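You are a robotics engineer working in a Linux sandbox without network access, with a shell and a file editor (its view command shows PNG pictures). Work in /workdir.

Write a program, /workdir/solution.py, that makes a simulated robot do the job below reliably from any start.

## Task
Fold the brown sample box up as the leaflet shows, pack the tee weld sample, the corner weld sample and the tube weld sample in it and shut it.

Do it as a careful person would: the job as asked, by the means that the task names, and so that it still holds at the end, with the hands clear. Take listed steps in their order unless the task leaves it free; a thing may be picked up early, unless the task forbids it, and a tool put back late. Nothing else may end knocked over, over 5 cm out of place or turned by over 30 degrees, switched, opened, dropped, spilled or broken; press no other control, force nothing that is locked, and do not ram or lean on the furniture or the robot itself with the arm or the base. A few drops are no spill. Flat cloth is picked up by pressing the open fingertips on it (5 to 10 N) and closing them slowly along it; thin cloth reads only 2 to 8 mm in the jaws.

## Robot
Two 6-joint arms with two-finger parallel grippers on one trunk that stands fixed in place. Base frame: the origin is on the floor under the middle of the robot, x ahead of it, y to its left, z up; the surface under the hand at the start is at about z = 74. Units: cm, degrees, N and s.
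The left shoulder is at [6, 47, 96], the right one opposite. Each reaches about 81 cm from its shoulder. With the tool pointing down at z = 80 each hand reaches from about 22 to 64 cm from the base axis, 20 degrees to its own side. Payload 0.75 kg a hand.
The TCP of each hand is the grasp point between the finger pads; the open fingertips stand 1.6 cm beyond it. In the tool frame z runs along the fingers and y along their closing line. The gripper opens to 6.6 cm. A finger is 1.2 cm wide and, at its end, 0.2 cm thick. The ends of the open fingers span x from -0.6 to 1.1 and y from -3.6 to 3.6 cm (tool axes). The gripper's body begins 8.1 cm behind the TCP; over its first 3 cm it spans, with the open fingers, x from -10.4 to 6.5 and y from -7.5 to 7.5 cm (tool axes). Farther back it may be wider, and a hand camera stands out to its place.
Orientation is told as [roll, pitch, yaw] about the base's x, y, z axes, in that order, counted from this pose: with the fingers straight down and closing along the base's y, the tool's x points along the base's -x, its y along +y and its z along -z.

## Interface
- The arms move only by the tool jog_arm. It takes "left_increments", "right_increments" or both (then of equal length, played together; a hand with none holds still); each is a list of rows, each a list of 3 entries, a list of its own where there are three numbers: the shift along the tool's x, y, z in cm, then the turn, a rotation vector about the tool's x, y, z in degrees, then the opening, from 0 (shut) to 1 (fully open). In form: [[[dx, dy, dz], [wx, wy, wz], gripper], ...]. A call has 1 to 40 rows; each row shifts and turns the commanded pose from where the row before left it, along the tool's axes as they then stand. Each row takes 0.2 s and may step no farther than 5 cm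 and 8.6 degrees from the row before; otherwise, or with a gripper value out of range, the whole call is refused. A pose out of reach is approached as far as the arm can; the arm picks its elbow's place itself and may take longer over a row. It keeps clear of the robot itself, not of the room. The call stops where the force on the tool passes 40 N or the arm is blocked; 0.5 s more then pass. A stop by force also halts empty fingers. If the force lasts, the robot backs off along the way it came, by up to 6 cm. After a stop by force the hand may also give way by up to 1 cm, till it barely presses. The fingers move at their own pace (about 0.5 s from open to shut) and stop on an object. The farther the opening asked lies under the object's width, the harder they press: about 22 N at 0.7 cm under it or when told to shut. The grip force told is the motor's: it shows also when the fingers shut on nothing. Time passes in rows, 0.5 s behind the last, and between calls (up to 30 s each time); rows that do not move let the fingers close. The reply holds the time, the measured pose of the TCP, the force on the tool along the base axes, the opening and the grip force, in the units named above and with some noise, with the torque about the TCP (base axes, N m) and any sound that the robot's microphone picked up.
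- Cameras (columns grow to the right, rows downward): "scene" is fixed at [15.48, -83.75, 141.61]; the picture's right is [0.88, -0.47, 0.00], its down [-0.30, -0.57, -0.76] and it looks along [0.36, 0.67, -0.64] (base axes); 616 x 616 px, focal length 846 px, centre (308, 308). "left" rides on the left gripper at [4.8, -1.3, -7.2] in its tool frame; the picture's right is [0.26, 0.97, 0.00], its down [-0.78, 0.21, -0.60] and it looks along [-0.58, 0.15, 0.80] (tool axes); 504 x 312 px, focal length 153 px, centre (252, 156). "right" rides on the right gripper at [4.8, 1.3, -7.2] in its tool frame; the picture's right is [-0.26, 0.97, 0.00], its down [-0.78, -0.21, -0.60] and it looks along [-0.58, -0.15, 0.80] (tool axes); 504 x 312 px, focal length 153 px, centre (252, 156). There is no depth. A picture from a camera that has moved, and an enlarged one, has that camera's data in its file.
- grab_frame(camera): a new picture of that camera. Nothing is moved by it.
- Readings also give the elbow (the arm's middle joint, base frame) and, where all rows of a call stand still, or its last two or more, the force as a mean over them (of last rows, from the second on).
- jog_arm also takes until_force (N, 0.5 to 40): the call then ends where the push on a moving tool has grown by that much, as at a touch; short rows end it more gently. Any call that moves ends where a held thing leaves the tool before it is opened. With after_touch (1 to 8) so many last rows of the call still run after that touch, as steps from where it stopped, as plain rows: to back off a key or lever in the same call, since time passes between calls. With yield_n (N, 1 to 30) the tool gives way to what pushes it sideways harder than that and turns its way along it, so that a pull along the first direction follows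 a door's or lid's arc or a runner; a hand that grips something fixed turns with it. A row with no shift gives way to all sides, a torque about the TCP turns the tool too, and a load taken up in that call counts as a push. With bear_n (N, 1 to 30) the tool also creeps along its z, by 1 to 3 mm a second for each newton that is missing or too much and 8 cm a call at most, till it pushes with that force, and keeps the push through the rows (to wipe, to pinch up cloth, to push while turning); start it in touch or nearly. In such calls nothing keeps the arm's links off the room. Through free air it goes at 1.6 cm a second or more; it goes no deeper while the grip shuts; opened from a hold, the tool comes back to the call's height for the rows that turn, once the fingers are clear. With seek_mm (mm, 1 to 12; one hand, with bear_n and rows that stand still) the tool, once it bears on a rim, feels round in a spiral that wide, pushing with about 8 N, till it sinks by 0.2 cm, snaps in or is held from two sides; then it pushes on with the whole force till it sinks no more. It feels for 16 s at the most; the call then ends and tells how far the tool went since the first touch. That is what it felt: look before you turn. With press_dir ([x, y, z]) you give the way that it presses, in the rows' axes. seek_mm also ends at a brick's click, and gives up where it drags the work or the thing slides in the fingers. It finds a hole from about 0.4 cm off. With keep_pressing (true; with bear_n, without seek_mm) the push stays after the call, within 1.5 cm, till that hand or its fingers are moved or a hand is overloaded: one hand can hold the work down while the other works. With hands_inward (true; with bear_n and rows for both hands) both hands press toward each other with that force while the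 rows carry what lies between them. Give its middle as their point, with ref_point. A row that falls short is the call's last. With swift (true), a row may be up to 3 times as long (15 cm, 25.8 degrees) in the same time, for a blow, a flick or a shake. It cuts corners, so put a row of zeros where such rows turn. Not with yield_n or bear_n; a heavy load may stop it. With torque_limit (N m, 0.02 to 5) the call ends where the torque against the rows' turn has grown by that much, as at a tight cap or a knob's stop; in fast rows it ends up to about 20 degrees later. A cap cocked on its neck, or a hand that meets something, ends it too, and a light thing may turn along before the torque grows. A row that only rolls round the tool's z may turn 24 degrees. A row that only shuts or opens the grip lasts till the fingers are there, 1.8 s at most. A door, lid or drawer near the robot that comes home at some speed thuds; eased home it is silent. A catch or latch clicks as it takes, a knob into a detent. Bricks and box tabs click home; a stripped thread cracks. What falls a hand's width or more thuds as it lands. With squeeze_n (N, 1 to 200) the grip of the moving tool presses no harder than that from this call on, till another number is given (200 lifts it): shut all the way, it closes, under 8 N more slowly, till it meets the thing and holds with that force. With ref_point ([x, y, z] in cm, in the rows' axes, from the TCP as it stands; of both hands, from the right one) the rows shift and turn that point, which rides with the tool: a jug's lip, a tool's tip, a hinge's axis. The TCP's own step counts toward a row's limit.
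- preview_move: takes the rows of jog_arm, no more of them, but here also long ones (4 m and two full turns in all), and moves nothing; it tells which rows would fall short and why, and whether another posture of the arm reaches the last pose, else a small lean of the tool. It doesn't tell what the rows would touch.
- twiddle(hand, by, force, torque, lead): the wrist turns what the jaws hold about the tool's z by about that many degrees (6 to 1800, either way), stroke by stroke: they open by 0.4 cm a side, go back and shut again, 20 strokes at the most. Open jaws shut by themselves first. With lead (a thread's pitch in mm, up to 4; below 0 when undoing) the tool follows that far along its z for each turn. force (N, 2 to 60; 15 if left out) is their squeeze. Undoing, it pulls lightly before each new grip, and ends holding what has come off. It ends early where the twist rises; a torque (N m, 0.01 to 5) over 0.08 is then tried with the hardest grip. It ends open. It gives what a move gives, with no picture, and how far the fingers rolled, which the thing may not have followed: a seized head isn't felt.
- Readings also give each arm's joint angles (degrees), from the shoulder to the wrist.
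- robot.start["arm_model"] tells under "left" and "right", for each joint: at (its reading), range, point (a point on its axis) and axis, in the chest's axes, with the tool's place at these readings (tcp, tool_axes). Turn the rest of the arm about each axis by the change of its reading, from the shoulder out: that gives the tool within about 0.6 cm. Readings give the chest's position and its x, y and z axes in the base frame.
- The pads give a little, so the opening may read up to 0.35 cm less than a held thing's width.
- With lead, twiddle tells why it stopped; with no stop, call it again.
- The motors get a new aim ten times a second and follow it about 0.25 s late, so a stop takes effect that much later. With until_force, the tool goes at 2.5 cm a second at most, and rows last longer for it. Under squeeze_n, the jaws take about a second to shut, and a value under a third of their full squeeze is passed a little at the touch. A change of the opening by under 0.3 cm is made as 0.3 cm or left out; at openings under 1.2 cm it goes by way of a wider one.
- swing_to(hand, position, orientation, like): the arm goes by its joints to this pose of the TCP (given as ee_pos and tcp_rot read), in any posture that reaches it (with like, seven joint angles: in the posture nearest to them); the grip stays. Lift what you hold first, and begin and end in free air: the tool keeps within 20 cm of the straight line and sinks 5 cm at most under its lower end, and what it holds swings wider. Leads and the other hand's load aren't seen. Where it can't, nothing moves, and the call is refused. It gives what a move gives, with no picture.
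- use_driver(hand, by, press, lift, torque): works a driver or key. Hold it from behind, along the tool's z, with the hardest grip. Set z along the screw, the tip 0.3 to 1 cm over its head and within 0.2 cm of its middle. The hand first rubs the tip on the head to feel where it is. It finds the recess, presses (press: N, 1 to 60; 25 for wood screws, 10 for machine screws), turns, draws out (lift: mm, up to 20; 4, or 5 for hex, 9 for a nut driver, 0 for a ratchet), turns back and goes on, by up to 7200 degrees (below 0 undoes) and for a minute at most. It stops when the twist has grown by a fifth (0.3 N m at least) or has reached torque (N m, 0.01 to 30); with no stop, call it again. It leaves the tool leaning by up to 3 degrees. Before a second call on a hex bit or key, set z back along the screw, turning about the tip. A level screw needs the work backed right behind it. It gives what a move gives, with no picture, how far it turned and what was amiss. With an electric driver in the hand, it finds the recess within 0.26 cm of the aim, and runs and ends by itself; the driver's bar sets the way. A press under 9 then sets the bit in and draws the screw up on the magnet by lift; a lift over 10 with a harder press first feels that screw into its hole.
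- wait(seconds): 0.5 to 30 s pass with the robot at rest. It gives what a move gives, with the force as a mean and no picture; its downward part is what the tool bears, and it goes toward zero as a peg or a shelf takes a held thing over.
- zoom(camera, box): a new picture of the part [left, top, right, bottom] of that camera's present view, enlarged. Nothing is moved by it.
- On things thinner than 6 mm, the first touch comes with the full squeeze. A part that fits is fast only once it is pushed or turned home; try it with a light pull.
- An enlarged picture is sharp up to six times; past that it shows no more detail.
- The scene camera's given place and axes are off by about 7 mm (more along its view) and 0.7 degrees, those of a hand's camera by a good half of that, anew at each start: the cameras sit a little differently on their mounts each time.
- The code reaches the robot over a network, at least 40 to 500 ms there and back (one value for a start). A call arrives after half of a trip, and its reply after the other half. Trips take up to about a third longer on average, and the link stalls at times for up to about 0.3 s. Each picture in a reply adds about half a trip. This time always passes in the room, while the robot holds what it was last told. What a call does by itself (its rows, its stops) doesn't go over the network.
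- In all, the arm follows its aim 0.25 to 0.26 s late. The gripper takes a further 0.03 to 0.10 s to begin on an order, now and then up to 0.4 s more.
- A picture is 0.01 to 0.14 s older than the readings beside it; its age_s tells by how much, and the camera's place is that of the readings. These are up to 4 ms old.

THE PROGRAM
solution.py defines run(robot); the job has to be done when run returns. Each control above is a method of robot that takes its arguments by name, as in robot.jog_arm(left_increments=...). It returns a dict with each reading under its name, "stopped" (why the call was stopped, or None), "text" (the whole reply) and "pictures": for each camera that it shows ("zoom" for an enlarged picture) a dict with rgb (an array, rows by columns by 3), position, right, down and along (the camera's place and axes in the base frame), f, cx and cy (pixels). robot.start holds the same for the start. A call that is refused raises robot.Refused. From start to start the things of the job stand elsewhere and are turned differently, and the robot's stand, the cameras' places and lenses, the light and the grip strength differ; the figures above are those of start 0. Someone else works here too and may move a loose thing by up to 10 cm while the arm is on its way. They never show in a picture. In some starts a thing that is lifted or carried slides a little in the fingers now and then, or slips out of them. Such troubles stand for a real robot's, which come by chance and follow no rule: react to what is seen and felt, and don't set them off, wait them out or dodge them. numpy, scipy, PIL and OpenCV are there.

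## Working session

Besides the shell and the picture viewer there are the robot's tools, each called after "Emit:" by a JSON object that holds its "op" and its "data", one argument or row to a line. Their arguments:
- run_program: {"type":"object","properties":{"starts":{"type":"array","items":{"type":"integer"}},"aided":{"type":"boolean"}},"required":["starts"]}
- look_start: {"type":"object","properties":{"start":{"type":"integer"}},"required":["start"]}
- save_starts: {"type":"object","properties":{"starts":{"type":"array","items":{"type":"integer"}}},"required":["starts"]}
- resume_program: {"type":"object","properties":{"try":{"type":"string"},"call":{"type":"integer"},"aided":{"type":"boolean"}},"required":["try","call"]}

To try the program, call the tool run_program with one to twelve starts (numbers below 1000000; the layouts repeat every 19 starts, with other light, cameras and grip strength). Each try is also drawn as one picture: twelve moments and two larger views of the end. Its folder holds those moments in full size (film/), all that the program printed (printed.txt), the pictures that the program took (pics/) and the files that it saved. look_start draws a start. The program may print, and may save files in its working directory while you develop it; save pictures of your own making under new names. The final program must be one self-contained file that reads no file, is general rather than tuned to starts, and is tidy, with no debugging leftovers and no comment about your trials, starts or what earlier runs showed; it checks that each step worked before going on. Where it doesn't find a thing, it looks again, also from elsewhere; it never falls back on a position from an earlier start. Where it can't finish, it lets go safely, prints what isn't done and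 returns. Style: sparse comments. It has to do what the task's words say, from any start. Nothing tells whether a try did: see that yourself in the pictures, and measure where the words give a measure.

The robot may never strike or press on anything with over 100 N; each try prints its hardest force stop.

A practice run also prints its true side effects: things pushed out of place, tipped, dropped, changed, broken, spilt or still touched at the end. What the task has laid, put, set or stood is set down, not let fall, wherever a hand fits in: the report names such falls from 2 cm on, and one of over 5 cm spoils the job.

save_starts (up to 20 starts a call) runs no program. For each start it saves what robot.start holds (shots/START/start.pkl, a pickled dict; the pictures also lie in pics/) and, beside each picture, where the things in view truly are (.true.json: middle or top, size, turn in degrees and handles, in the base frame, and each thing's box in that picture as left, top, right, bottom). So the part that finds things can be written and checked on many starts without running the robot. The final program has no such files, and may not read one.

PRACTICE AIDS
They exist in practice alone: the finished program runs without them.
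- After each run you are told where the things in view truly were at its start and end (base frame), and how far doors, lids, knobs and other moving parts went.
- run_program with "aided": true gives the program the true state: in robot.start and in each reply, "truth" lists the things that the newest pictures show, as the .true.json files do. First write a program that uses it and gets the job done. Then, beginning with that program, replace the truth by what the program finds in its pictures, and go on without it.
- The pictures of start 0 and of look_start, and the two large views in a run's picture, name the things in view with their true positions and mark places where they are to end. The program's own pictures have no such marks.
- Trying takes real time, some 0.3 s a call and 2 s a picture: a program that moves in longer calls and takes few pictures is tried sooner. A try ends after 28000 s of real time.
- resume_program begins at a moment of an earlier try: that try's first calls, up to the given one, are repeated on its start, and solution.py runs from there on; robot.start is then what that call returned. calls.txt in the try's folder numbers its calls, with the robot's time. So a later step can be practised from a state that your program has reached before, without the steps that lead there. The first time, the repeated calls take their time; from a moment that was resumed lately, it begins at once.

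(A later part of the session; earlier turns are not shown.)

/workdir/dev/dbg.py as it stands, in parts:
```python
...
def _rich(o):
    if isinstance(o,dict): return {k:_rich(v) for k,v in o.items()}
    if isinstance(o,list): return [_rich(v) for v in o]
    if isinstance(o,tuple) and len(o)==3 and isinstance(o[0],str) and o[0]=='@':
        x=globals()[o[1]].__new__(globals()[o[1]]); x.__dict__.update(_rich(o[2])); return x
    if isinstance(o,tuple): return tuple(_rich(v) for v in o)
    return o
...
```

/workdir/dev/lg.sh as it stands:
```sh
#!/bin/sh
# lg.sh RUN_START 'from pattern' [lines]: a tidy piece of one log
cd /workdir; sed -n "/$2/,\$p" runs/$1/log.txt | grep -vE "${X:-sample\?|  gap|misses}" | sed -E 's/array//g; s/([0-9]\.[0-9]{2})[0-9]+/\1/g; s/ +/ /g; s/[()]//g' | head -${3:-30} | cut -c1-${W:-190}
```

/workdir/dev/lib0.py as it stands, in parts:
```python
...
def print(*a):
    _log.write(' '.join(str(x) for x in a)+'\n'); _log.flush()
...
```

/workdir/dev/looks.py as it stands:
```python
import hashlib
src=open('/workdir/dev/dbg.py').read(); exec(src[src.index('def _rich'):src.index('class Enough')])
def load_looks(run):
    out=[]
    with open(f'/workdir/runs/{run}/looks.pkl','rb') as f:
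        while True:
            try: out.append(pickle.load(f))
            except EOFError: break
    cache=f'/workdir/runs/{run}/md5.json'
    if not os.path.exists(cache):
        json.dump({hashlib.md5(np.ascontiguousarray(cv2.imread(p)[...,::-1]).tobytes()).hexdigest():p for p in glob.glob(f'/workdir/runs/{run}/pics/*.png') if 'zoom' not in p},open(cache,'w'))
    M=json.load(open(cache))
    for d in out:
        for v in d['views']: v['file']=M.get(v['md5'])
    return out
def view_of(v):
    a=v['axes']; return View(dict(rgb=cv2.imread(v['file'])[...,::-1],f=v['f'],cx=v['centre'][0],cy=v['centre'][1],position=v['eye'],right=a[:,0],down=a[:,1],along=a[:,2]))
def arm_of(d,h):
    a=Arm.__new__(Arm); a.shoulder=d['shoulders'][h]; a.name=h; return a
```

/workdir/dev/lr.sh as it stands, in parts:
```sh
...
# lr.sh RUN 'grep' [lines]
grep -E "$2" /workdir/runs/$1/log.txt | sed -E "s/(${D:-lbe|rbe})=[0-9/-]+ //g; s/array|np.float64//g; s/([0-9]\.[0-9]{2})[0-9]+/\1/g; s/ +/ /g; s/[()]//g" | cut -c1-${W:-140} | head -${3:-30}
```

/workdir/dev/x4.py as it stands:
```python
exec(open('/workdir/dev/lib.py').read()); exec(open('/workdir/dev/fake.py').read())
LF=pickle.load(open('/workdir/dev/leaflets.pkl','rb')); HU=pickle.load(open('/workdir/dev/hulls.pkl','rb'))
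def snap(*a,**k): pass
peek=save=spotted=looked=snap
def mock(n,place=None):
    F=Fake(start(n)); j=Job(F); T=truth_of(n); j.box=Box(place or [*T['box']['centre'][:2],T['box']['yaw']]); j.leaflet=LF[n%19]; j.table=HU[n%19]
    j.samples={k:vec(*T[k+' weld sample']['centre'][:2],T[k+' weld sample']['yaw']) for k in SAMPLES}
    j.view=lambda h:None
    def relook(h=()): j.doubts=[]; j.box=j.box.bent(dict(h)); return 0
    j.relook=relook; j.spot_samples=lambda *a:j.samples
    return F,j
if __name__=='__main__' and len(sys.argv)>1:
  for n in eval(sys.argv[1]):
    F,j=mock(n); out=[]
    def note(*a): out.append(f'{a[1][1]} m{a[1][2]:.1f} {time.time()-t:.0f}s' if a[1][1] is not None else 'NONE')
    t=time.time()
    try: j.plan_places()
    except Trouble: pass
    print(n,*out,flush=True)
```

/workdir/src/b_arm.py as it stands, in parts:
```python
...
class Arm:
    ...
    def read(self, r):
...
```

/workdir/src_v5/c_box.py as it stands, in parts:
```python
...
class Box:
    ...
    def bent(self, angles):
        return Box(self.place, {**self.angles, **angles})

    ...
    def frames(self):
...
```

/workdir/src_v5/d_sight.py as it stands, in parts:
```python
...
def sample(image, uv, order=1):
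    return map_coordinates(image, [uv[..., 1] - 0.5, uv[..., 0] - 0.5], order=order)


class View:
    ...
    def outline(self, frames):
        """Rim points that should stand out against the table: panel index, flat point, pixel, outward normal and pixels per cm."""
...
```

View /tmp/m.png

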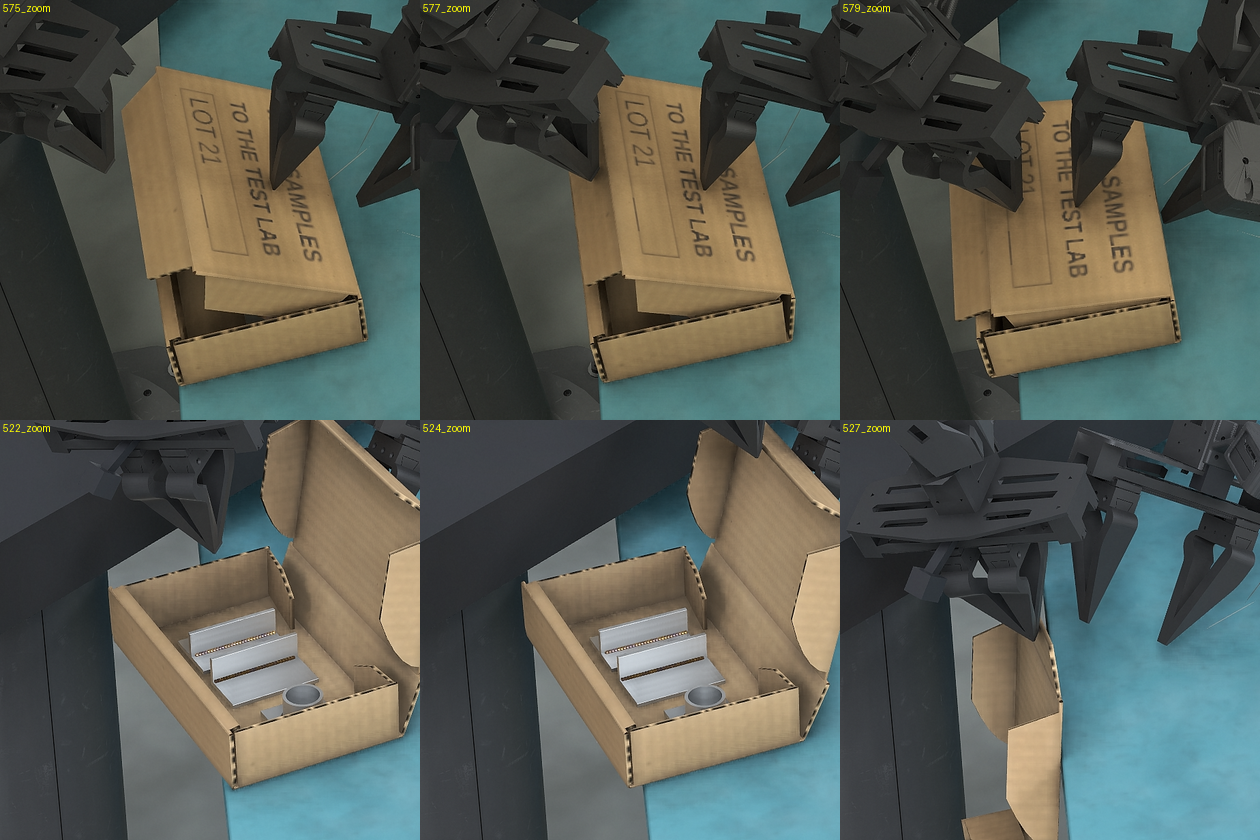

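```bash
cd /workdir; grep -B14 -m1 "TROUBLE bring" runs/099_start70/log.txt | sed -E 's/array|np.float64//g; s/([0-9]\.[0-9]{2})[0-9]+/\1/g; s/ +/ /g; s/[()]//g' | cut -c1-170; echo; X='sample\?|  gap|misses' W=170 dev/lg.sh 099_start78 'CHECKPOINT fold_back' 22; echo; grep -B9 -A3 "TROUBLE fold the wings" runs/099_start74/log.txt | sed -E 's/array|np.float64//g; s/([0-9]\.[0-9]{2})[0-9]+/\1/g; s/ +/ /g; s/[()]//g' | cut -c1-170 | head -26
```

```text
 look #523 t=912 483/0 bw=40/42 lw=106/99 rw=103/97 fl=33/33 base=41 [ 32.6 -5.8 -42. ] err[-0.8 -0.9 -1. ] TILT 42
STEP fold the wings and the flap 0
share 3.0, 'left', Plane0.0, 1, -10,, 0, 15, -70, 18
 look #527 t=916 350/4 bw=41/42 lw=106/99 rw=105/97 fl=34/33 base=41 [ 32.6 -5.9 -41.7] err[-0.8 -1. -0.7] TILT 42
 snap #530 t=922 down [2.72 0.59] bw=41/42 lw=106/99 rw=105/97 fl=34/30 base=41 [ 32.6 -5.9 -41.7] err[-0.8 -1. -0.7] TILT 42
 snap #532 t=929 peak [-0.52 1.47] bw=41/42 lw=106/99 rw=105/97 fl=34/109 base=41 [ 32.6 -5.9 -41.7] err[-0.7 -0.8 -0.7] TILT 42
 look #536 t=932 350/94 bw=7/43 lw=106/99 rw=104/97 fl=73/61 base=7 [ 32.4 -6.1 -41.7] err[-0.5 -0.6 -0.7] TILT 43
CHECKPOINT leaves50 #536 t=932 real 934
CHECKPOINT fold_leaves #536 t=932 real 934
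STEP bring the box within reach 0
share 3.0, 'right', 0, -1, 0, 90, 15, 70, 18
 look #540 t=937 121/295 bw=-1/44 lw=106 rw=104 fl=73/61 [ 31.8 -6.4 -42.3] err[-0. 0.2 -0.3]
 look #540 t=937 WIDE 89/152 bw=10/44 lw=106 rw=104 fl=74/61 base=8 [ 26. -12. -42.3] err[-5.8 -5.4 -0.3]
 look #540 t=937 WIDE 54/155 rbe=60/100 bw=8/44 lw=77 rw=55 fl=64/61 base=7 [ 25.9 -12.5 -44.1] err[-5.9 -5.9 -2.1]
TROUBLE bring the box within reach the box is not to be seen as it should be

CHECKPOINT fold_back #318 t=613 real 729
share 3.0, 'right', 0, -1, 0, 90, 15, 70, 18
 look #322 t=620 420/2 rbe=113/96 bw=46/46 [ 38.3 -0.2 -36. ] err[ 0.2 -0.3 -1. ]
 look #328 t=632 274/145 rbe=113/96 bw=45/45 [ 32.6 -5.8 -42.1] err[ 0.3 0.1 -1.1]
 look #328 t=632 WIDE 272/130 rbe=113/96 bw=46/45 [ 32.6 -5.8 -42.2] err[ 0.3 0.1 -1.2]
 look #328 t=632 WIDE 237/48 lbe=71/101 rbe=113/96 bw=44/45 [ 32.3 -6.1 -42. ] err[ 0. -0.2 -1. ]
STEP fold the wings and the flap 0
share 2.97, 'left', 20, -1, 55, 105, 4, 0.5, 12, -30, 270
 look #332 t=640 258/27 lbe=72/101 rbe=113/96 bw=44/45 lw=0/1 [ 32.4 -6.1 -41.7] err[ 0.1 -0.2 -0.7]
 snap #338 t=653 peak lbe=72/101 rbe=113/96 bw=44/41 lid=0/2 lw=0/104 [ 32.4 -6. -41.7] err[ 0.2 -0. -0.7]
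 look #342 t=658 252/15 lbe=72/101 rbe=113/96 bw=41/42 lw=55/54 [ 32.3 -6.3 -42. ] err[ 0.1 -0.2 -1. ]
STEP fold the wings and the flap 0
share 2.48, 'right', 20, 1, 55, 105, -4, 0.5, 12, -60, 315
 look #347 t=666 151/91 lbe=72/101 rbe=113/96 bw=41/42 lw=55/54 [ 32.2 -6. -42.2] err[ 0.1 0.2 -1.2]
 look #347 t=666 WIDE 151/91 lbe=72/101 rbe=113/96 bw=41/42 lw=55/54 [ 32.2 -6. -42.2] err[ 0.1 0.2 -1.2]
 look #347 t=666 WIDE 149/91 lbe=72/101 rbe=113/96 bw=41/42 lw=53/54 [ 32.2 -6.1 -42.2] err[ 0.1 0.1 -1.2]
TROUBLE fold the wings and the flap the box is not to be seen as it should be
 snap #348 t=666 lbe=72/101 rbe=113/96 bw=41/42 lw=55/54 [ 32.3 -6.3 -42. ] err[ 0.2 -0.1 -1. ]
 look #354 t=679 529/7 lbe=72/101 rbe=113/96 bw=42/42 lw=55/54 [ 32.2 -6.4 -42.5] err[ 0.1 -0.2 -1.5]
STEP fold the wings and the flap 1
share 2.81, 'right', 20, 1, 55, 105, -4, 0.5, 12, -60, 315
 look #358 t=685 150/93 lbe=72/101 rbe=113/96 bw=40/42 lw=55/54 [ 32.2 -6. -42.2] err[ 0.1 0.2 -1.2]

share 3.0, 'right', 0, -1, 0, 120, 15, 70, 18
 look #299 t=498 540/0 bw=43/44 lw=0/1 [ 40.6 -2. -42.7] err[-0.1 -0.7 -0.7]
 look #305 t=509 247/10 bw=40/42 lw=0/1 [ 32.7 -5.8 -41.8] err[-0.3 -0.6 -0.8]
STEP fold the wings and the flap 0
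share 3.0, 'left', 55, -1, 35, 105, 0, 0.5, 12, -90, 0
 look #309 t=512 263/3 bw=41/42 lw=0/1 [ 32.8 -5.8 -41.9] err[-0.2 -0.6 -0.9]
 snap #315 t=522 peak bw=41/38 lid=0/3 lw=0/104 [ 32.8 -5.2 -41.9] err[-0.1 0. -1.9]
 look #319 t=527 269/8 bw=36/38 lw=56/54 [ 32.7 -5.8 -41.2] err[-0.2 -0.6 -1.2]
STEP fold the wings and the flap 0
TROUBLE fold the wings and the flap the hands cannot get at the box
 snap #320 t=527 bw=36/38 lw=56/54 [ 32.7 -5.8 -41.2] err[-0.2 -0.6 -1.2]
 look #326 t=537 542/12 bw=37 lw=57/54 [ 32.8 -5.8 -41.2] err[-0.1 -0.6 -1.2]
place leaves 1.63, [ 31.27, -5.84, -47.22]
--
 look #392 t=634 430/2 bw=36/37 lw=102/98 rw=105/98 fl=33/33 base=36 [ 31.7 -5.8 -47.2] err[-0.9 -1.4 -1.2] TILT 37
STEP fold the wings and the flap 0
share 3.0, 'left', Plane0.0, 1, -10,, 0, 15, -70, 18
 look #396 t=637 375/3 bw=35/37 lw=101/98 rw=105/98 fl=32/33 base=36 [ 31.8 -5.8 -47. ] err[-0.8 -1.4 -1. ] TILT 37
 snap #399 t=643 down [2.8 0.69] bw=35/37 lw=101/98 rw=105/98 fl=32/33 base=35 [ 31.8 -5.8 -47. ] err[-0.8 -1.4 -1. ] TILT 37
 snap #401 t=649 peak [-0.62 1.53] bw=35/37 lw=101/98 rw=105/98 fl=32/114 base=35 [ 31.8 -5.8 -47. ] err[-0.8 -1.4 -1. ] TILT 37
 look #405 t=652 223/139 bw=21/37 lw=101/98 rw=103/98 fl=58/64 base=22 [ 31.5 -5.8 -47.7] err[-1.1 -1.4 -1.7] TILT 37
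 look #405 t=652 WIDE 206/165 bw=19/37 lw=101/98 rw=103/98 fl=54/64 base=20 [ 31.5 -5.9 -47.4] err[-1.1 -1.5 -1.4] TILT 37
 look #405 t=652 WIDE 226/133 lbe=54/97 bw=20/37 lw=101/98 rw=101/98 fl=57/64 base=22 [ 31.5 -5.8 -47.7] err[-1.1 -1.4 -1.7] TILT 37
TROUBLE fold the wings and the flap the box is not to be seen as it should be
 snap #406 t=652 bw=35/37 lw=101/98 rw=105/98 fl=32/64 base=35 [ 31.8 -5.8 -47. ] err[-0.8 -1.4 -1. ] TILT 37
 look #411 t=662 648/2 bw=38 lw=103/98 rw=105 fl=64/64 base=37 [ 31.6 -5.9 -47.4] err[-1. -1.5 -1.4] TILT 37
```

```bash
cd /workdir; X='sample\?|misses|look' W=200 dev/lg.sh 099_start79 'STEP pack the corner' 24; grep -B7 -A1 "TROUBLE fold a side" runs/099_start70/log.txt | sed -E 's/array|np.float64//g; s/([0-9]\.[0-9]{2})[0-9]+/\1/g; s/ +/ /g; s/[()]//g' | cut -c1-150 | grep -v TROUBLE| head -30;  grep -B4 "TROUBLE fold an ear" runs/099_start76/log.txt | cut -c1-250
```

```text
STEP pack the corner sample 0
transfer corner 'left', 0, 0.3, 90, [-13.8, 7, -9, 0.5], 0, 0, 0
 spotted #439 t=718
 spotted #444 t=723 tee [31.1 2.2 58. ] err[ 0. 0.6 182. ] corner [27.1 34.4 74. ] err[-0.8 0.8 1. ]
STEP pack the corner sample 1
transfer corner 'left', 0, 0.3, 90, [-13.8, 7, -9, 0.5], 180, 0, -9
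 spotted #451 t=731 corner [26.8 34.2 76. ] err[-1.1 0.6 3. ]
 gap 0.0
TROUBLE pack the corner sample the corner sample is not in the jaws
 snap #454 t=735 bw=39/40 lw=100/98 rw=109 fl=61/60 [ 34.9 -0.6 -32.6] err[0.1 0.9 1.4]
STEP pack the corner sample 2
transfer corner 'left', 0, 0.3, 90, [-13.8, 7, -9, 0.5], 180, 0, -18
 spotted #466 t=748 corner [21.2 39.8 76. ] err[-1.3 0.4 2. ]
STEP pack the corner sample 3
TROUBLE pack the corner sample no hand can move the corner sample
 snap #470 t=748 bw=40/40 lw=100/98 rw=109 fl=62/60 [ 35. -0.6 -32.7] err[0.2 0.9 1.3]
STEP pack the corner sample 4
TROUBLE pack the corner sample no hand can move the corner sample
 snap #479 t=758 bw=40/40 lw=100/98 rw=108 fl=60/60 [ 34.9 -0.6 -32.8] err[0.1 0.9 1.2]
STEP pack the corner sample 5
TROUBLE pack the corner sample no hand can move the corner sample
 snap #487 t=764 bw=40/40 lw=101/98 rw=108 fl=60/60 [ 34.9 -0.6 -32.9] err[0.1 0.9 1.1]
STEP pack the corner sample 6
TROUBLE pack the corner sample no hand can move the corner sample
table 0.02 0.65 edge [4.34 0.03]
 snap #182 t=330 lifted ls=-2/29 rs=85/69 rfe=-34/-14 rbe=-35/-14 [ 40.5 -7.7 -45. ] err[ 0.5 -0.3 -0. ]
 look #186 t=332 292/61 ls=6/9 rs=84/68 rfe=-33/-14 rbe=-33/-14 [ 40.2 -7.4 -45.7] err[ 0.2 -0. -0.7]
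STEP fold a side up 2
share 0.94, 'left', Plane-9.15, 1, 0,, 3, 0, 40, 0, 315
 look #190 t=334 308/77 ls=7/9 rs=84/68 rfe=-33/-14 rbe=-32/-14 [ 40.2 -7.4 -45.7] err[ 0.2 0. -0.7]
 STOP 193 stopped in row 5 left hand: the force on the tool passed its limit at 40 N the readings are from after the stop; the
 snap #194 t=340 ls=7/10 rs=84/70 rfe=-33/-14 rbe=-32/-16 [ 40.2 -7.4 -45.7] err[ 0.1 0.1 -0.7]
 look #200 t=349 490/11 ls=8/10 rs=80/75 rfe=-29/-20 rbe=-30/-22 [ 40.2 -7.4 -46.2] err[ 0.1 0.1 -0.2]
STEP fold a side up 3
share 1.37, 'left', Plane-9.15, 1, 0,, 3, 0, 40, -30, 135
 look #204 t=355 360/12 ls=9/10 rs=79/75 rfe=-29/-20 rbe=-26/-22 [ 40.2 -7.5 -46. ] err[ 0.1 0. -0. ]
table 0.02 0.65 edge [3.6 0.02]
 STOP 210 stopped in row 6 right hand: the force on the tool passed its limit at 40 N the readings are from after the stop; th
 snap #211 t=367 ls=9/11 rs=79/77 rfe=-29/-24 rbe=-26/-24 [ 40.1 -7.6 -46. ] err[-0.6 0.4 1. ]
 look #217 t=376 513/2 ls=9/11 rs=78/77 rfe=-29/-24 rbe=-27/-24 [ 40.8 -8. -47.4] err[ 0.1 0. -0.4]
STEP fold a side up 4
share 0.89, 'left', Plane-9.15, 1, 0,, 3, 0, 40, 0, 315
 look #221 t=381 388/19 ls=10/11 rs=77/77 rfe=-28/-24 rbe=-25/-24 [ 40.9 -8. -47.3] err[ 0.2 -0. -0.3]
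 STOP 226 stopped in row 6 right hand: the force on the tool passed its limit at 40 N the readings are from after the stop; th
 snap #227 t=391 ls=10/10 rs=77/78 rfe=-28/-24 rbe=-25/-25 [ 40.7 -8.4 -47.3] err[-0.8 0.7 -0.3]
share ((1.8479236486875172), 'left', (1, 0), ((6, 12), 26, -90, 0))
  look #226 t=362  368/4 ls=94/87 rs=84/83 lfe=-27/-25 rfe=-32 lbe=82/95 rbe=-28/-28 [ 37.5  -6.  315.7] err[ 0.7 -0.4 -0.3]
  snap #231 t=373 flat 1.12 [ 0.17 -0.34  0.1 ] ls=94/86 rs=84/83 lfe=-27/169 rfe=-32 lbe=82/95 rbe=-28/-28 [ 37.4  -6.2 315.7] err[ 0.6  0.2 -3.3]
  TEXT 232 left hand out of reach, approached as far as the arm can: row 12 (row 12: the arm would meet the other arm; short by 1.1 cm and 0.0 degrees)
TROUBLE fold an ear in a hand was stopped: out of reach
```

```bash
cd /workdir; cat > dev/showlook.py <<'E'
# showlook.py RUN:call ... -> /tmp/m.png, the three views with outline points (green matched, red missed)
import sys
args=sys.argv[1:]; sys.argv=sys.argv[:1]
exec(open('/workdir/dev/x4.py').read()); exec(open('/workdir/dev/looks.py').read())
rows=[]
for a in args:
    run,n=a.split(':'); d=min(load_looks(run),key=lambda d:abs(d['n']+3-int(n))); box=_rich(d['found']).bent(d['hoped']) if 1 else None; row=[]
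    for v in d['views']:
        V=view_of(v); im=V.rgb.clip(0,255).astype(np.uint8)[...,::-1].copy()
        k=np.zeros_like(im); k[V.card]=(0,140,255); k[V.table]=(255,120,0)
        _,_,uv,nn,sc=V.outline(box.frames()); st=nn*np.maximum(3,0.35*sc)[:,None]; bad=(sample(V.kind,uv-st,0)<0)|(sample(V.kind,uv+st,0)>0)
        for p,b in zip(uv,bad): cv2.circle(im,tuple(p.astype(int)),1,(0,0,255) if b else (0,255,0),-1)
        print(a,v['cam'],len(uv),bad.sum())
        if v['cam']!='scene': row+=[cv2.resize(x,(378,234)) for x in (im,k)]
    rows.append(np.hstack(row))
cv2.imwrite('/tmp/m.png',np.vstack(rows))
E
python3 dev/showlook.py 099_start78:347 099_start78:328 099_start70:536 099_start74:405
```

```text
099_start78:347 left 174 0
099_start78:347 right 121 2
099_start78:347 scene 318 41
099_start78:328 left 396 43
099_start78:328 right 142 0
099_start78:328 scene 317 5
099_start70:536 left 115 5
099_start70:536 right 224 65
099_start70:536 scene 347 30
099_start74:405 left 108 0
099_start74:405 right 300 2
099_start74:405 scene 333 2
```

View /tmp/m.png

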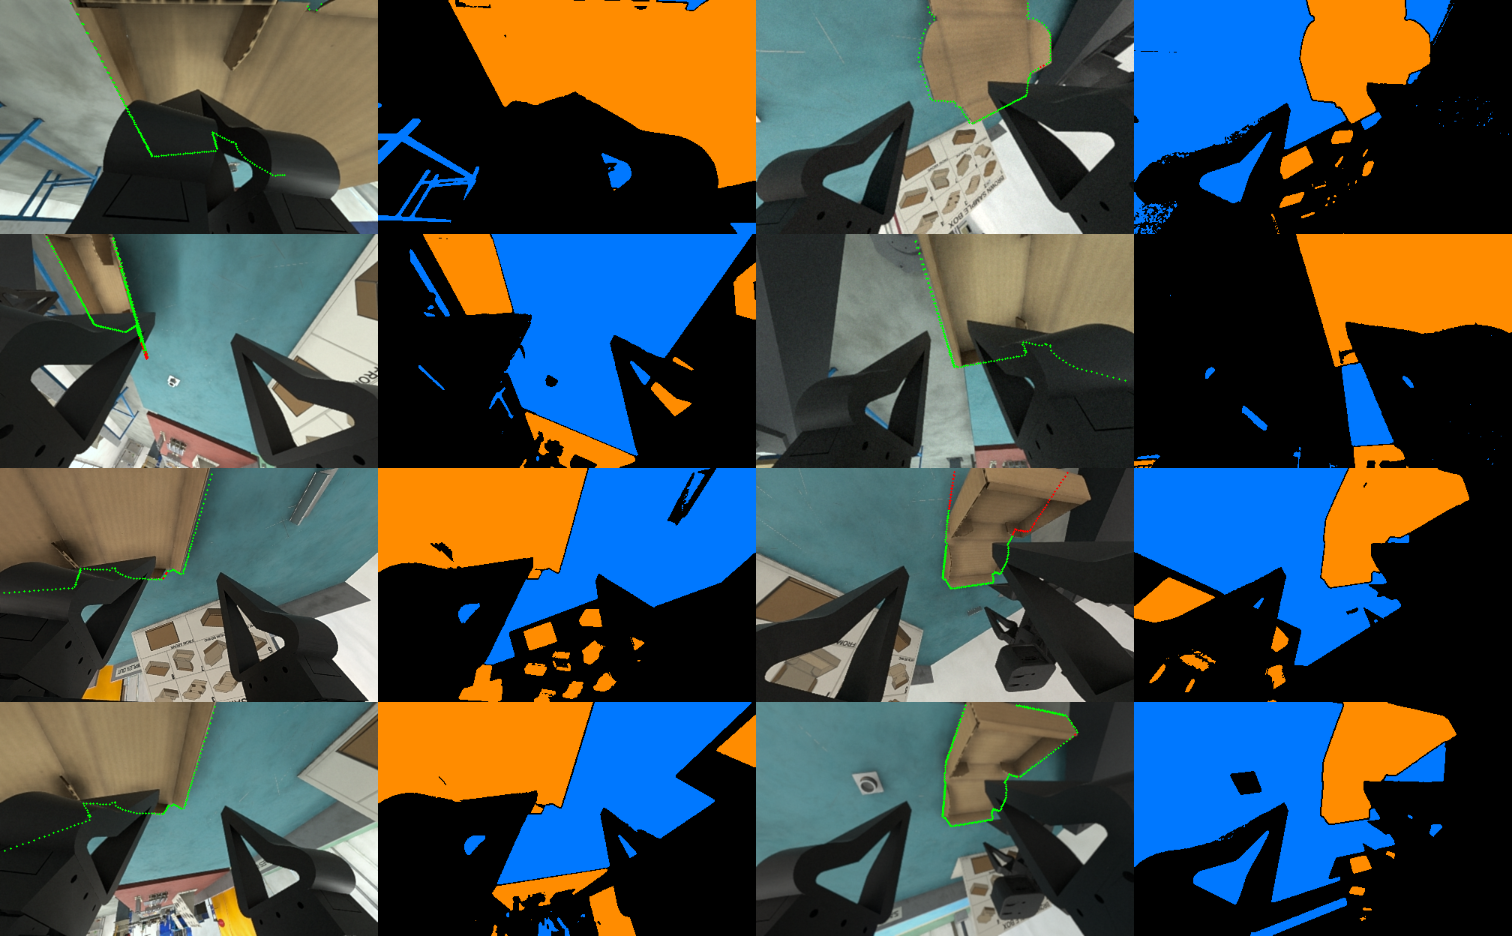

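```bash
cd /workdir && cat src/g_lid.py && cat src/i_all.py
```

```text
# ---------------------------------------------------------------- the lid

STRADDLE = 6.
LEAVES = [('wing', -1), ('wing', 1), 'flap']
BACK_CREASE = vec(0, WALL_Y, HALF_CARD)


def outside(name, radius, **angles):
    """The point of a panel's outer face that lies this far from the middle of its crease, and the way into the panel there."""
    R, t = Box((0, 0, 0), angles).frames()[name]
    return R @ (PANELS[name].pivot + PANELS[name].away * radius - UP * HALF_CARD) + t - UP * TABLE, R[:, 2]


def leaf_crease(name):
    """The middle of the crease of a wing or the flap, and the bearing away from the lid there."""
    return ((0, FLAP_Y), 90) if name == 'flap' else ((name[1] * WING_X, 15.7), 90 - 90 * name[1])


class Lidder(Folder):
    def carry_way(self, place, x, flip, lean):
        p, R = vec(x, -5.3, 1.6), tool(90 * flip - 90, lean, 0)
        boxes = [self.box.towards(place, t) for t in np.linspace(0, 1, 6)]
        way = [(self.box.local(box.world(p)), self.box.axes.T @ box.axes @ R, 0, NO_PUSH) for box in boxes]
        return [(p + UP * 7, R, 0.5, NO_PUSH)] + way

    def carry_plan(self, place):
        return Ways(partial(self.carry_way, place), lambda x, flip, lean: abs(x) / 10 + abs(lean) / 40, (0, -4, 4, -7, 7), FLIPS, (0, 15, -15, 30, -30))

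    def carry(self, place):
        """Slides the box by its front wall to a place, or as far towards it as one grip allows."""
        if self.box.angles['base'] > 10:
            self.lower()
        stops = [self.box.towards(place, share).place for share in (1, 0.5, 0.25)]
        place = next((stop for stop in stops if self.share(self.carry_plan(stop))), None)
        if place is None:
            raise Trouble('no hand can move the box')
        hand, *kind = self.set_up(self.carry_plan(place))
        way = self.carry_way(place, *kind)
        self.go(**{hand: [(*way[1][:2], 0.5), way[1]]}, rest=3, step=1)
        self.go(**{hand: way[1:]}, step=1, spin=4, rest=2)
        self.box = Box(place, self.box.angles)
        self.go(**{hand: [(None, None, 0.5), (), (), way[0]]})
        self.relook()

    def bend_way(self, name, skew, flip, first, peak):
        """The jaws take a wing or the flap from its edge and turn it about its crease."""
        L, t = Box((0, 0, 0), self.box.angles).frames()['lid']
        crease = L @ vec(*leaf_crease(name)[0], HALF_CARD) + t - UP * TABLE
        out, inner, along = L @ PANELS[name].away, L[:, 2], L[:, int(name != 'flap')]

        def point(a, back, low, grip):
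            radial, normal = out * cos(a) + inner * sin(a), inner * cos(a) - out * sin(a)
            R = axes(-radial * cos(skew) - along * sin(skew), normal * flip)
            return crease + 1.2 * radial - low * inner - back * R[:, 2], R, grip, NO_PUSH

        rest = 0.6 * (peak - 15)
        return ([point(first, 5, 1, 1), point(first, 0, 1, 1), point(first, 0, 1, 0.2), point(first, 0, 0.5, 0)]
                + [point(a, 0, 0.5, 0) for a in (*np.linspace(first, peak, 5)[1:], (peak + rest) / 2, rest)]
                + [point(rest, 0, 0.5, 0.6), point(rest, 5, 0.5, 0.6)])

    def bend_plan(self, name):
        skews, peaks = ((0, 20, -20, 40, -40), (85, 70)) if name == 'flap' else ((20, 30, 42, 55), (105, 85, 70))
        return (Ways(partial(self.bend_way, name), lambda skew, flip, first, peak: (peaks[0] - peak) / 60 + (first - 35) / 30 + abs(skew) / 100,
                     skews, FLIPS, (35, 45, 55), peaks), tip_holds([(0, 0.5), (4, 0.5), (-4, 0.5)], -90))

    def bend(self, name):
        if self.box.angles['base'] > 10:
            self.lower()
        hand, *kind = self.set_up(*self.bend_plan(name))
        way, self.doubts = self.bend_way(name, *kind), [any_angle(name, -24, 80)]
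        self.go(**{hand: way[:2]}, free=True)
        self.go(**{hand: way[2:4]}, rest=2)
        self.go(**{hand: way[4:8]})
        peek(self, 'peak')
        self.go(**{hand: way[8:]})
        self.relook({name: 0.6 * (kind[3] - 20)})

    def crease_way(self, plane):
        """The inner fingertip holds the lid on the table while the outer one leans over and folds the leaf in."""
        way = [plane.finger(-3.8, 0.1 + plane.floor + 0.2 * sin(lean), -lean, gap, (-inward, -17), outer=False) for lean, gap, inward in (
            (4, SPAN, 0), (9, 5.9, 1), (17, 5, 2), (24, 4.2, 2), (27, 3.3, 2), (26, 2.6, 2), (22, 2, 2), (15, 1.6, 2), (7, 1.5, 1))]
        raised = np.linspace(self.box.angles['back'] + 25, 5, 5)
        return [(BACK_CREASE + rx(a) @ (way[0][0] - BACK_CREASE), *way[0][1:3], NO_PUSH) for a in raised] + way

    def crease_plan(self, name):
        origin, outward = leaf_crease(name)
        return plane_ways(self.crease_way, [origin], outward, TILTS + (30, -30), slice(1, 10 if name == 'flap' else None, 2)), None

    def crease(self, name):
        """Wings are folded flat, so that they stand square; the flap less far, so that it will spring against the front wall."""
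        hand, plane = self.set_up(self.crease_plan(name)[0])
        way, self.doubts = self.crease_way(plane), [STANCES, any_angle(name, 0, 120)]
        depth = 5 + (self.whim > 0.5) if name == 'flap' else 8 + (self.whim > 0)
        self.go(**{hand: way[1:5]}, step=1)
        self.go(**{hand: [way[5][:3], way[5]]}, step=0.5)
        self.box = self.box.bent({'back': 0, 'base': self.box.angles['base'] + self.box.angles['back']})
        peek(self, 'down', plane.outer(self.box, self.rig[hand]))
        self.go(**{hand: way[6:5 + depth]}, step=0.35, spin=3, rest=15)
        peek(self, 'peak', plane.outer(self.box, self.rig[hand]))
        away = [plane.finger(-3.8, 0.2 + plane.floor + z, -lean, gap, (0, -force), outer=False)
                for lean, gap, force, z in ((22, 3.5, 3, 0), (15, 6, 0, 0), (15, 6, 0, 8))]
        self.go(**{hand: away})
        self.relook({name: 64 if name == 'flap' else 96})

    def lower_way(self, x, facing, lean, towards):
        R = tool(facing, lean, towards)
        way = [BACK_CREASE + rx(-a) @ (vec(x, 1.5, 0.4 + lowest(R)) - BACK_CREASE) for a in np.linspace(self.box.angles['base'] + 15, 0, 4)]
        return [(p, R, 0, NO_PUSH) for p in (way[0] + vec(0, 2, 6), *way, way[-1] + UP * 8)]

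    def lower(self):
        """Tips the tray back onto its base."""
        hand, *kind = self.set_up(Ways(self.lower_way, lambda x, facing, lean, towards: lean / 30 + abs(x) / 20 + abs(sin(facing)) * 0.3,
                                       (0, -4, 4), range(0, 360, 45), (10, 20), (45, 90, 135), check=slice(0, None, 2)))
        self.doubts = [STANCES]
        self.go(**{hand: self.lower_way(*kind)[1:]}, step=1)
        self.relook({'base': 0, 'back': self.box.angles['base']})
        if self.box.angles['base'] > 10:
            raise Trouble('the tray stays reared up')
        self.box = self.box.bent({'base': 0})

    def on_lid(self, lid, lean, facing, tilt, push):
        R = tool(facing, lean, 90) @ ry(tilt)
        p = outside('lid', 4.9, back=90, lid=lid)[0] + UP * 0.5 * abs(sin(tilt))
        return p + vec(0, cos(lean), -sin(lean)) * STRADDLE / 2, R, STRADDLE / SPAN, vec(*push)

    def shut_way(self, facing, tilt):
        """One finger draws the lid's top corner over with its slanted side, bearing down on it; the other ends up behind the back wall."""
        def corner(back, lid, lean, beyond, clear=0.):
            p = outside('lid', FLAP_Y - TOP_Y + HALF_CARD, back=back, lid=lid)[0]
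            return (p - vec(0, sin(lean), cos(lean)) * beyond + vec(0, cos(lean), -sin(lean)) * (0.3 + 0.28 * beyond + clear + STRADDLE / 2),
                    tool(facing, lean, 90) @ ry(tilt), STRADDLE / SPAN, NO_PUSH)

        back, lid = self.box.angles['back'], self.box.angles['lid']
        return [corner(back, lid, 20, -4, 2), corner(back, lid, 20, 1.5, 2), corner(60, lid + 3, 16, 1.5), corner(80, lid + 6, 4, 1.7),
                corner(91, 12, -8, 2.5), corner(91, 24, -15, 4), corner(91, 35, -17, 5.2),
                *[self.on_lid(lid, lean, facing, tilt, (0, 0, -2.5)) for lid, lean in ((46, -8), (56, 8), (62, 20), (66, 32))]]

    def tuck_way(self, lid, facing, lean, towards):
        """The shut fingertips push the flap in while the lid stands a little open, and go down with it."""
        R, way, rest = tool(facing, lean, towards), [], self.box.angles['flap']
        for lid, flap, radius, force in ((lid, rest - 35, 2.5, 0), (lid, rest, 2, 0), (lid, (rest + 108) / 2, 1.9, 3), (lid, 108, 1.8, 5), (79, 104, 1.6, 5)):
            p, inward = outside('flap', radius, back=89, lid=lid, flap=flap)
            way.append((p - inward * 0.3, R, 0, vec(0, force, 0)))
        return [(way[0][0] + vec(0, -3, 1), R, 0, NO_PUSH), *way]

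    def shut_plan(self):
        return (Ways(partial(self.tuck_way, 66), lambda facing, lean, towards: abs(towards + 90) / 100 + 0.3 * abs(sin(facing)),
                     range(0, 360, 45), (20, 35, 50), range(-130, -49, 20), check=slice(1, None, 2)),
                Ways(self.shut_way, lambda facing, tilt: abs(tilt) / 40, (0, 180), (0, 15, -15, 30, -30)), True)

    def shut(self):
        other, tuck_kind, kind = self.agree(*self.shut_plan())
        hand = OTHER[other]
        self.hover(**{hand: self.shut_way(*kind)[0], other: self.local_aside(other)})
        if self.relook() > 2:
            raise Trouble('the box has moved')
        way, stances = self.shut_way(*kind), [{'back': back, 'lid': lid} for back, lid in product(range(40, 91, 10), range(0, 91, 10))]
        self.doubts = [stances, any_angle('flap', 20, 110)]
        self.go(**{hand: way[1:] + [(None, None, None, (0, -2, -2.5))]}, step=0.7, spin=4)
        self.box = self.box.bent({'back': 91, 'lid': 65})
        self.hover(**{other: self.tuck_way(66, *tuck_kind)[0]})
        self.relook()
        snap(self, (0, 0, 5), 13, 'ready')
        tuck = self.tuck_way(self.box.angles['back'] + self.box.angles['lid'] - 88, *tuck_kind)
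        self.doubts = [stances, any_angle('flap', 20, 110)]
        self.go(**{other: tuck[1:-1]}, step=0.5, rest=1)
        snap(self, (0, 0, 5), 13, 'pushed')
        self.go(**{hand: self.on_lid(80, 32, *kind, (0, -3, -6)), other: tuck[-1]}, step=0.3, rest=1)
        snap(self, (0, 0, 5), 13, 'in')
        self.go(**{hand: self.on_lid(84, 32, *kind, (0, 0, -6)), other: [(vec(0, -5.8, 5), None, None, NO_PUSH), tuck[0]]})
        self.go(**{hand: self.on_lid(91, 32, *kind, (0, 0, -5))}, step=0.3, rest=3)
        snap(self, (0, 0, 5), 13, 'down')
        self.go(**{hand: [(None, None, None, NO_PUSH), (way[-1][0] + vec(0, 1, 12),)]})
        self.rig.wait(5)
        self.relook({'back': 88, 'lid': 94, 'flap': 84})


# ---------------------------------------------------------------- the whole job

FEET = {stage: [(s * x, y, 0) for x, y in points for s in SIDES] for stage, points in {
    'ears': [(15, -2), (15, 2), (9, -5.5)], 'front': [(9, -8.5)], 'roll': [(9, -7.5)],
    'back': [(6, -3.5), (6, 20)], 'leaves': [(6, -3.5), (6, 20)], 'lid': [(6, -5.5)]}.items()}


class Job(Packer):
    def choose_place(self, stage, angles, liked, plans):
        """Notes the place nearest to the liked one where the table bears the box and the hands can do a stage's steps."""
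        now, best = self.box, (-np.inf, None)
        self.box = Box(now.place, angles)
        plans = [plan() for plan in plans]
        changes = np.array(list(product(np.arange(-12, 12.1, 1.5), np.arange(-18, 18.1, 1.5), range(-24, 25, 6))))
        for cost, place in sorted(zip(length(changes / (7, 7, 20)), liked + changes), key=lambda c: c[0]):
            if 2 - cost <= best[0]:
                break
            self.box = Box(place, angles)
            if self.inland(self.box.world(FEET[stage])).min() > 0 and apart(self.card_balls(), self.leaflet) > 1:
                margin = 2
                for i, plan in enumerate(plans):
                    margin = min(margin, (self.share(*plan) or [-np.inf])[0])
                    if margin - cost <= best[0]:
                        plans.insert(0, plans.pop(i))
                        break
                else:
                    best = (margin - cost, place)
        self.box = now
        note('place', stage, best)
        if best[1] is None:
            raise Trouble('there is no room to fold the box')
        self.places[stage] = best[1]

    def plan_places(self, side=1):
        """Where each stage is done: with the lid pointing ahead and to the left or, failing that, to the right."""
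        def liked(x, y, yaw):
            return vec(x, y * side, 90 + side * (yaw - 90))

        tray = {**WALLS, **TRAY}
        try:
            self.choose_place('ears', {**WALLS, **dict.fromkeys(EARS, -30)}, liked(37.5, -5, -42),
                              [partial(self.side_plan, s) for s in SIDES] + [partial(self.ear_plan, name) for name in EARS])
            self.choose_place('front', WALLS, liked(42, 0, -52), [partial(self.tilt_plan, 'front')])
            self.choose_place('roll', {**WALLS, 'front': 44}, liked(39.5, -2.5, -44), [self.roll_plan, self.right_plan])
            self.choose_place('back', tray, liked(38, 0, -36), [partial(self.tilt_plan, 'back')])
            self.choose_place('leaves', {**tray, 'back': 42}, liked(34, -6, -36),
                              [partial(plan, name) for plan in (self.bend_plan, self.crease_plan) for name in LEAVES])
            self.choose_place('lid', {**tray, 'back': 40, 'flap': 60, **dict.fromkeys(LEAVES[:2], 95)}, liked(35, -1, -33), [self.shut_plan])
        except Trouble:
            if side < 0:
                raise
            self.plan_places(-1)

    def placed(self, stage, within):
        return self.box.off(self.places[stage]) < (within if self.inland(self.box.world(FEET[stage])).min() > -1 else 1.3)

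    def bring(self, stage, within):
        """Drags or carries the box to the place for a stage, unless it is near enough."""
        for strokes in range(14):
            if self.placed(stage, within):
                return
            (self.carry if self.locked else self.drag)(self.places[stage])
            within = max(1.3, 0.3 * strokes)
        raise Trouble('the box does not come to its place')

    def insist(self, what, step, done, stage=None, tries=4):
        """Repeats a step until it has worked: after trouble from a fresh look, and at another place if this one is cramped."""
        cramped = None
        for attempt in range(tries):
            if not self.doubts and done():
                break
            self.whim = 0.4 * attempt
            try:
                if self.doubts:
                    self.relook()
                if stage and cramped:
                    self.choose_place(stage, self.box.angles, self.box.place, [lambda: cramped.plan])
                if stage and not done():
                    self.bring(stage, 0 if cramped else 3)
                cramped = None
                if not done():
                    note('STEP', what, attempt)
                    step()
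            except Trouble as trouble:
                note('TROUBLE', what, trouble)
                snap(self)
                cramped = trouble if isinstance(trouble, Cramped) else None
                self.recover()
        failed, self.whim = self.doubts or not done(), 0
        if failed:
            raise Trouble('could not ' + what)

    def settle(self, stage):
        self.insist('bring the box within reach', partial(self.bring, stage, 1.3), partial(self.placed, stage, 1.3))

    def clear_the_way(self):
        stops = [self.box.place, *self.drag_stops(self.places['ears']), *self.places.values()]
        swept = np.concatenate([Box(a).towards(b, t).bent(TRAY if i >= len(stops) - 4 else {}).spots()[::2]
                                for i, (a, b) in enumerate(zip(stops, stops[1:])) for t in np.linspace(0, 1, 9)])
        for name in SAMPLES:
            self.insist('put the %s sample aside' % name, partial(self.park, name, swept), lambda: not self.in_the_way(name, swept), tries=6)

    def reached(self, name, angle):
        return lambda: self.box.angles[name] > angle

    def prepare(self):
        self.find_things()
        views = self.take_stock(4)
        self.table = table_sides(views)
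        self.spot_samples(views)
        self.plan_places()
        save(self, 'survey')
        self.clear_the_way()
        save(self, 'cleared')
        self.settle('ears')
        self.take_stock(4)

    def fold_sides(self):
        for s in SIDES:
            self.insist('fold a side up', partial(self.fold_side, s), self.reached(('side', s), 76), 'ears', tries=9)
        save(self, 'sides')
        for name in EARS:
            self.insist('fold an ear in', partial(self.fold_ear, name), self.reached(name, 62), 'ears')

    def fold_front(self):
        self.insist('raise the front wall', partial(self.raise_wall, 'front'), self.reached('front', 30), 'front', tries=5)
        save(self, 'raised')
        self.insist('lock the front wall', self.lock_front, lambda: self.locked, 'roll', tries=7)

    def lock_front(self):
        self.right_sides()
        self.roll_front()

    def fold_back(self):
        self.insist('raise the back wall', partial(self.raise_wall, 'back'), lambda: self.box.angles['back'] + self.box.angles['base'] > 33, 'back')

    def fold_leaf(self, name):
        (self.bend if self.box.angles[name] < 24 else self.crease)(name)

    def fold_leaves(self):
        for least in ((24, 24, 24), (90, 90, 50)):
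            for name, angle in zip(LEAVES, least):
                self.insist('fold the wings and the flap', partial(self.fold_leaf, name), self.reached(name, angle), 'leaves', tries=5)
            save(self, 'leaves%d' % angle)

    def pack_all(self):
        self.insist('set the tray down', self.lower, lambda: self.box.angles['base'] < 10)
        self.settle('lid')
        save(self, 'carried')
        for name in SAMPLES:
            self.insist('pack the %s sample' % name, partial(self.pack, name), partial(self.packed, name), tries=7)

    def shut_lid(self):
        self.insist('shut the lid', self.shut, lambda: self.box.angles['back'] + self.box.angles['lid'] > 166, 'lid')
        self.withdraw()


STAGES = {'finding the things': Job.prepare, 'folding the sides and ears': Job.fold_sides, 'locking the front wall': Job.fold_front,
          'raising the back wall': Job.fold_back, 'folding the wings and the flap': Job.fold_leaves,
          'packing the samples': Job.pack_all, 'shutting the lid': Job.shut_lid}


def run(robot):
    job, left = Job(robot), list(STAGES)
    try:
        while left:
            STAGES[left[0]](job)
            left.pop(0)
    except Trouble as trouble:
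        print('Gave up: %s. Not done: %s.' % (trouble, ', '.join(left)))
        try:
            job.withdraw()
        except Trouble:
            print('The hands could not draw back fully.')
```

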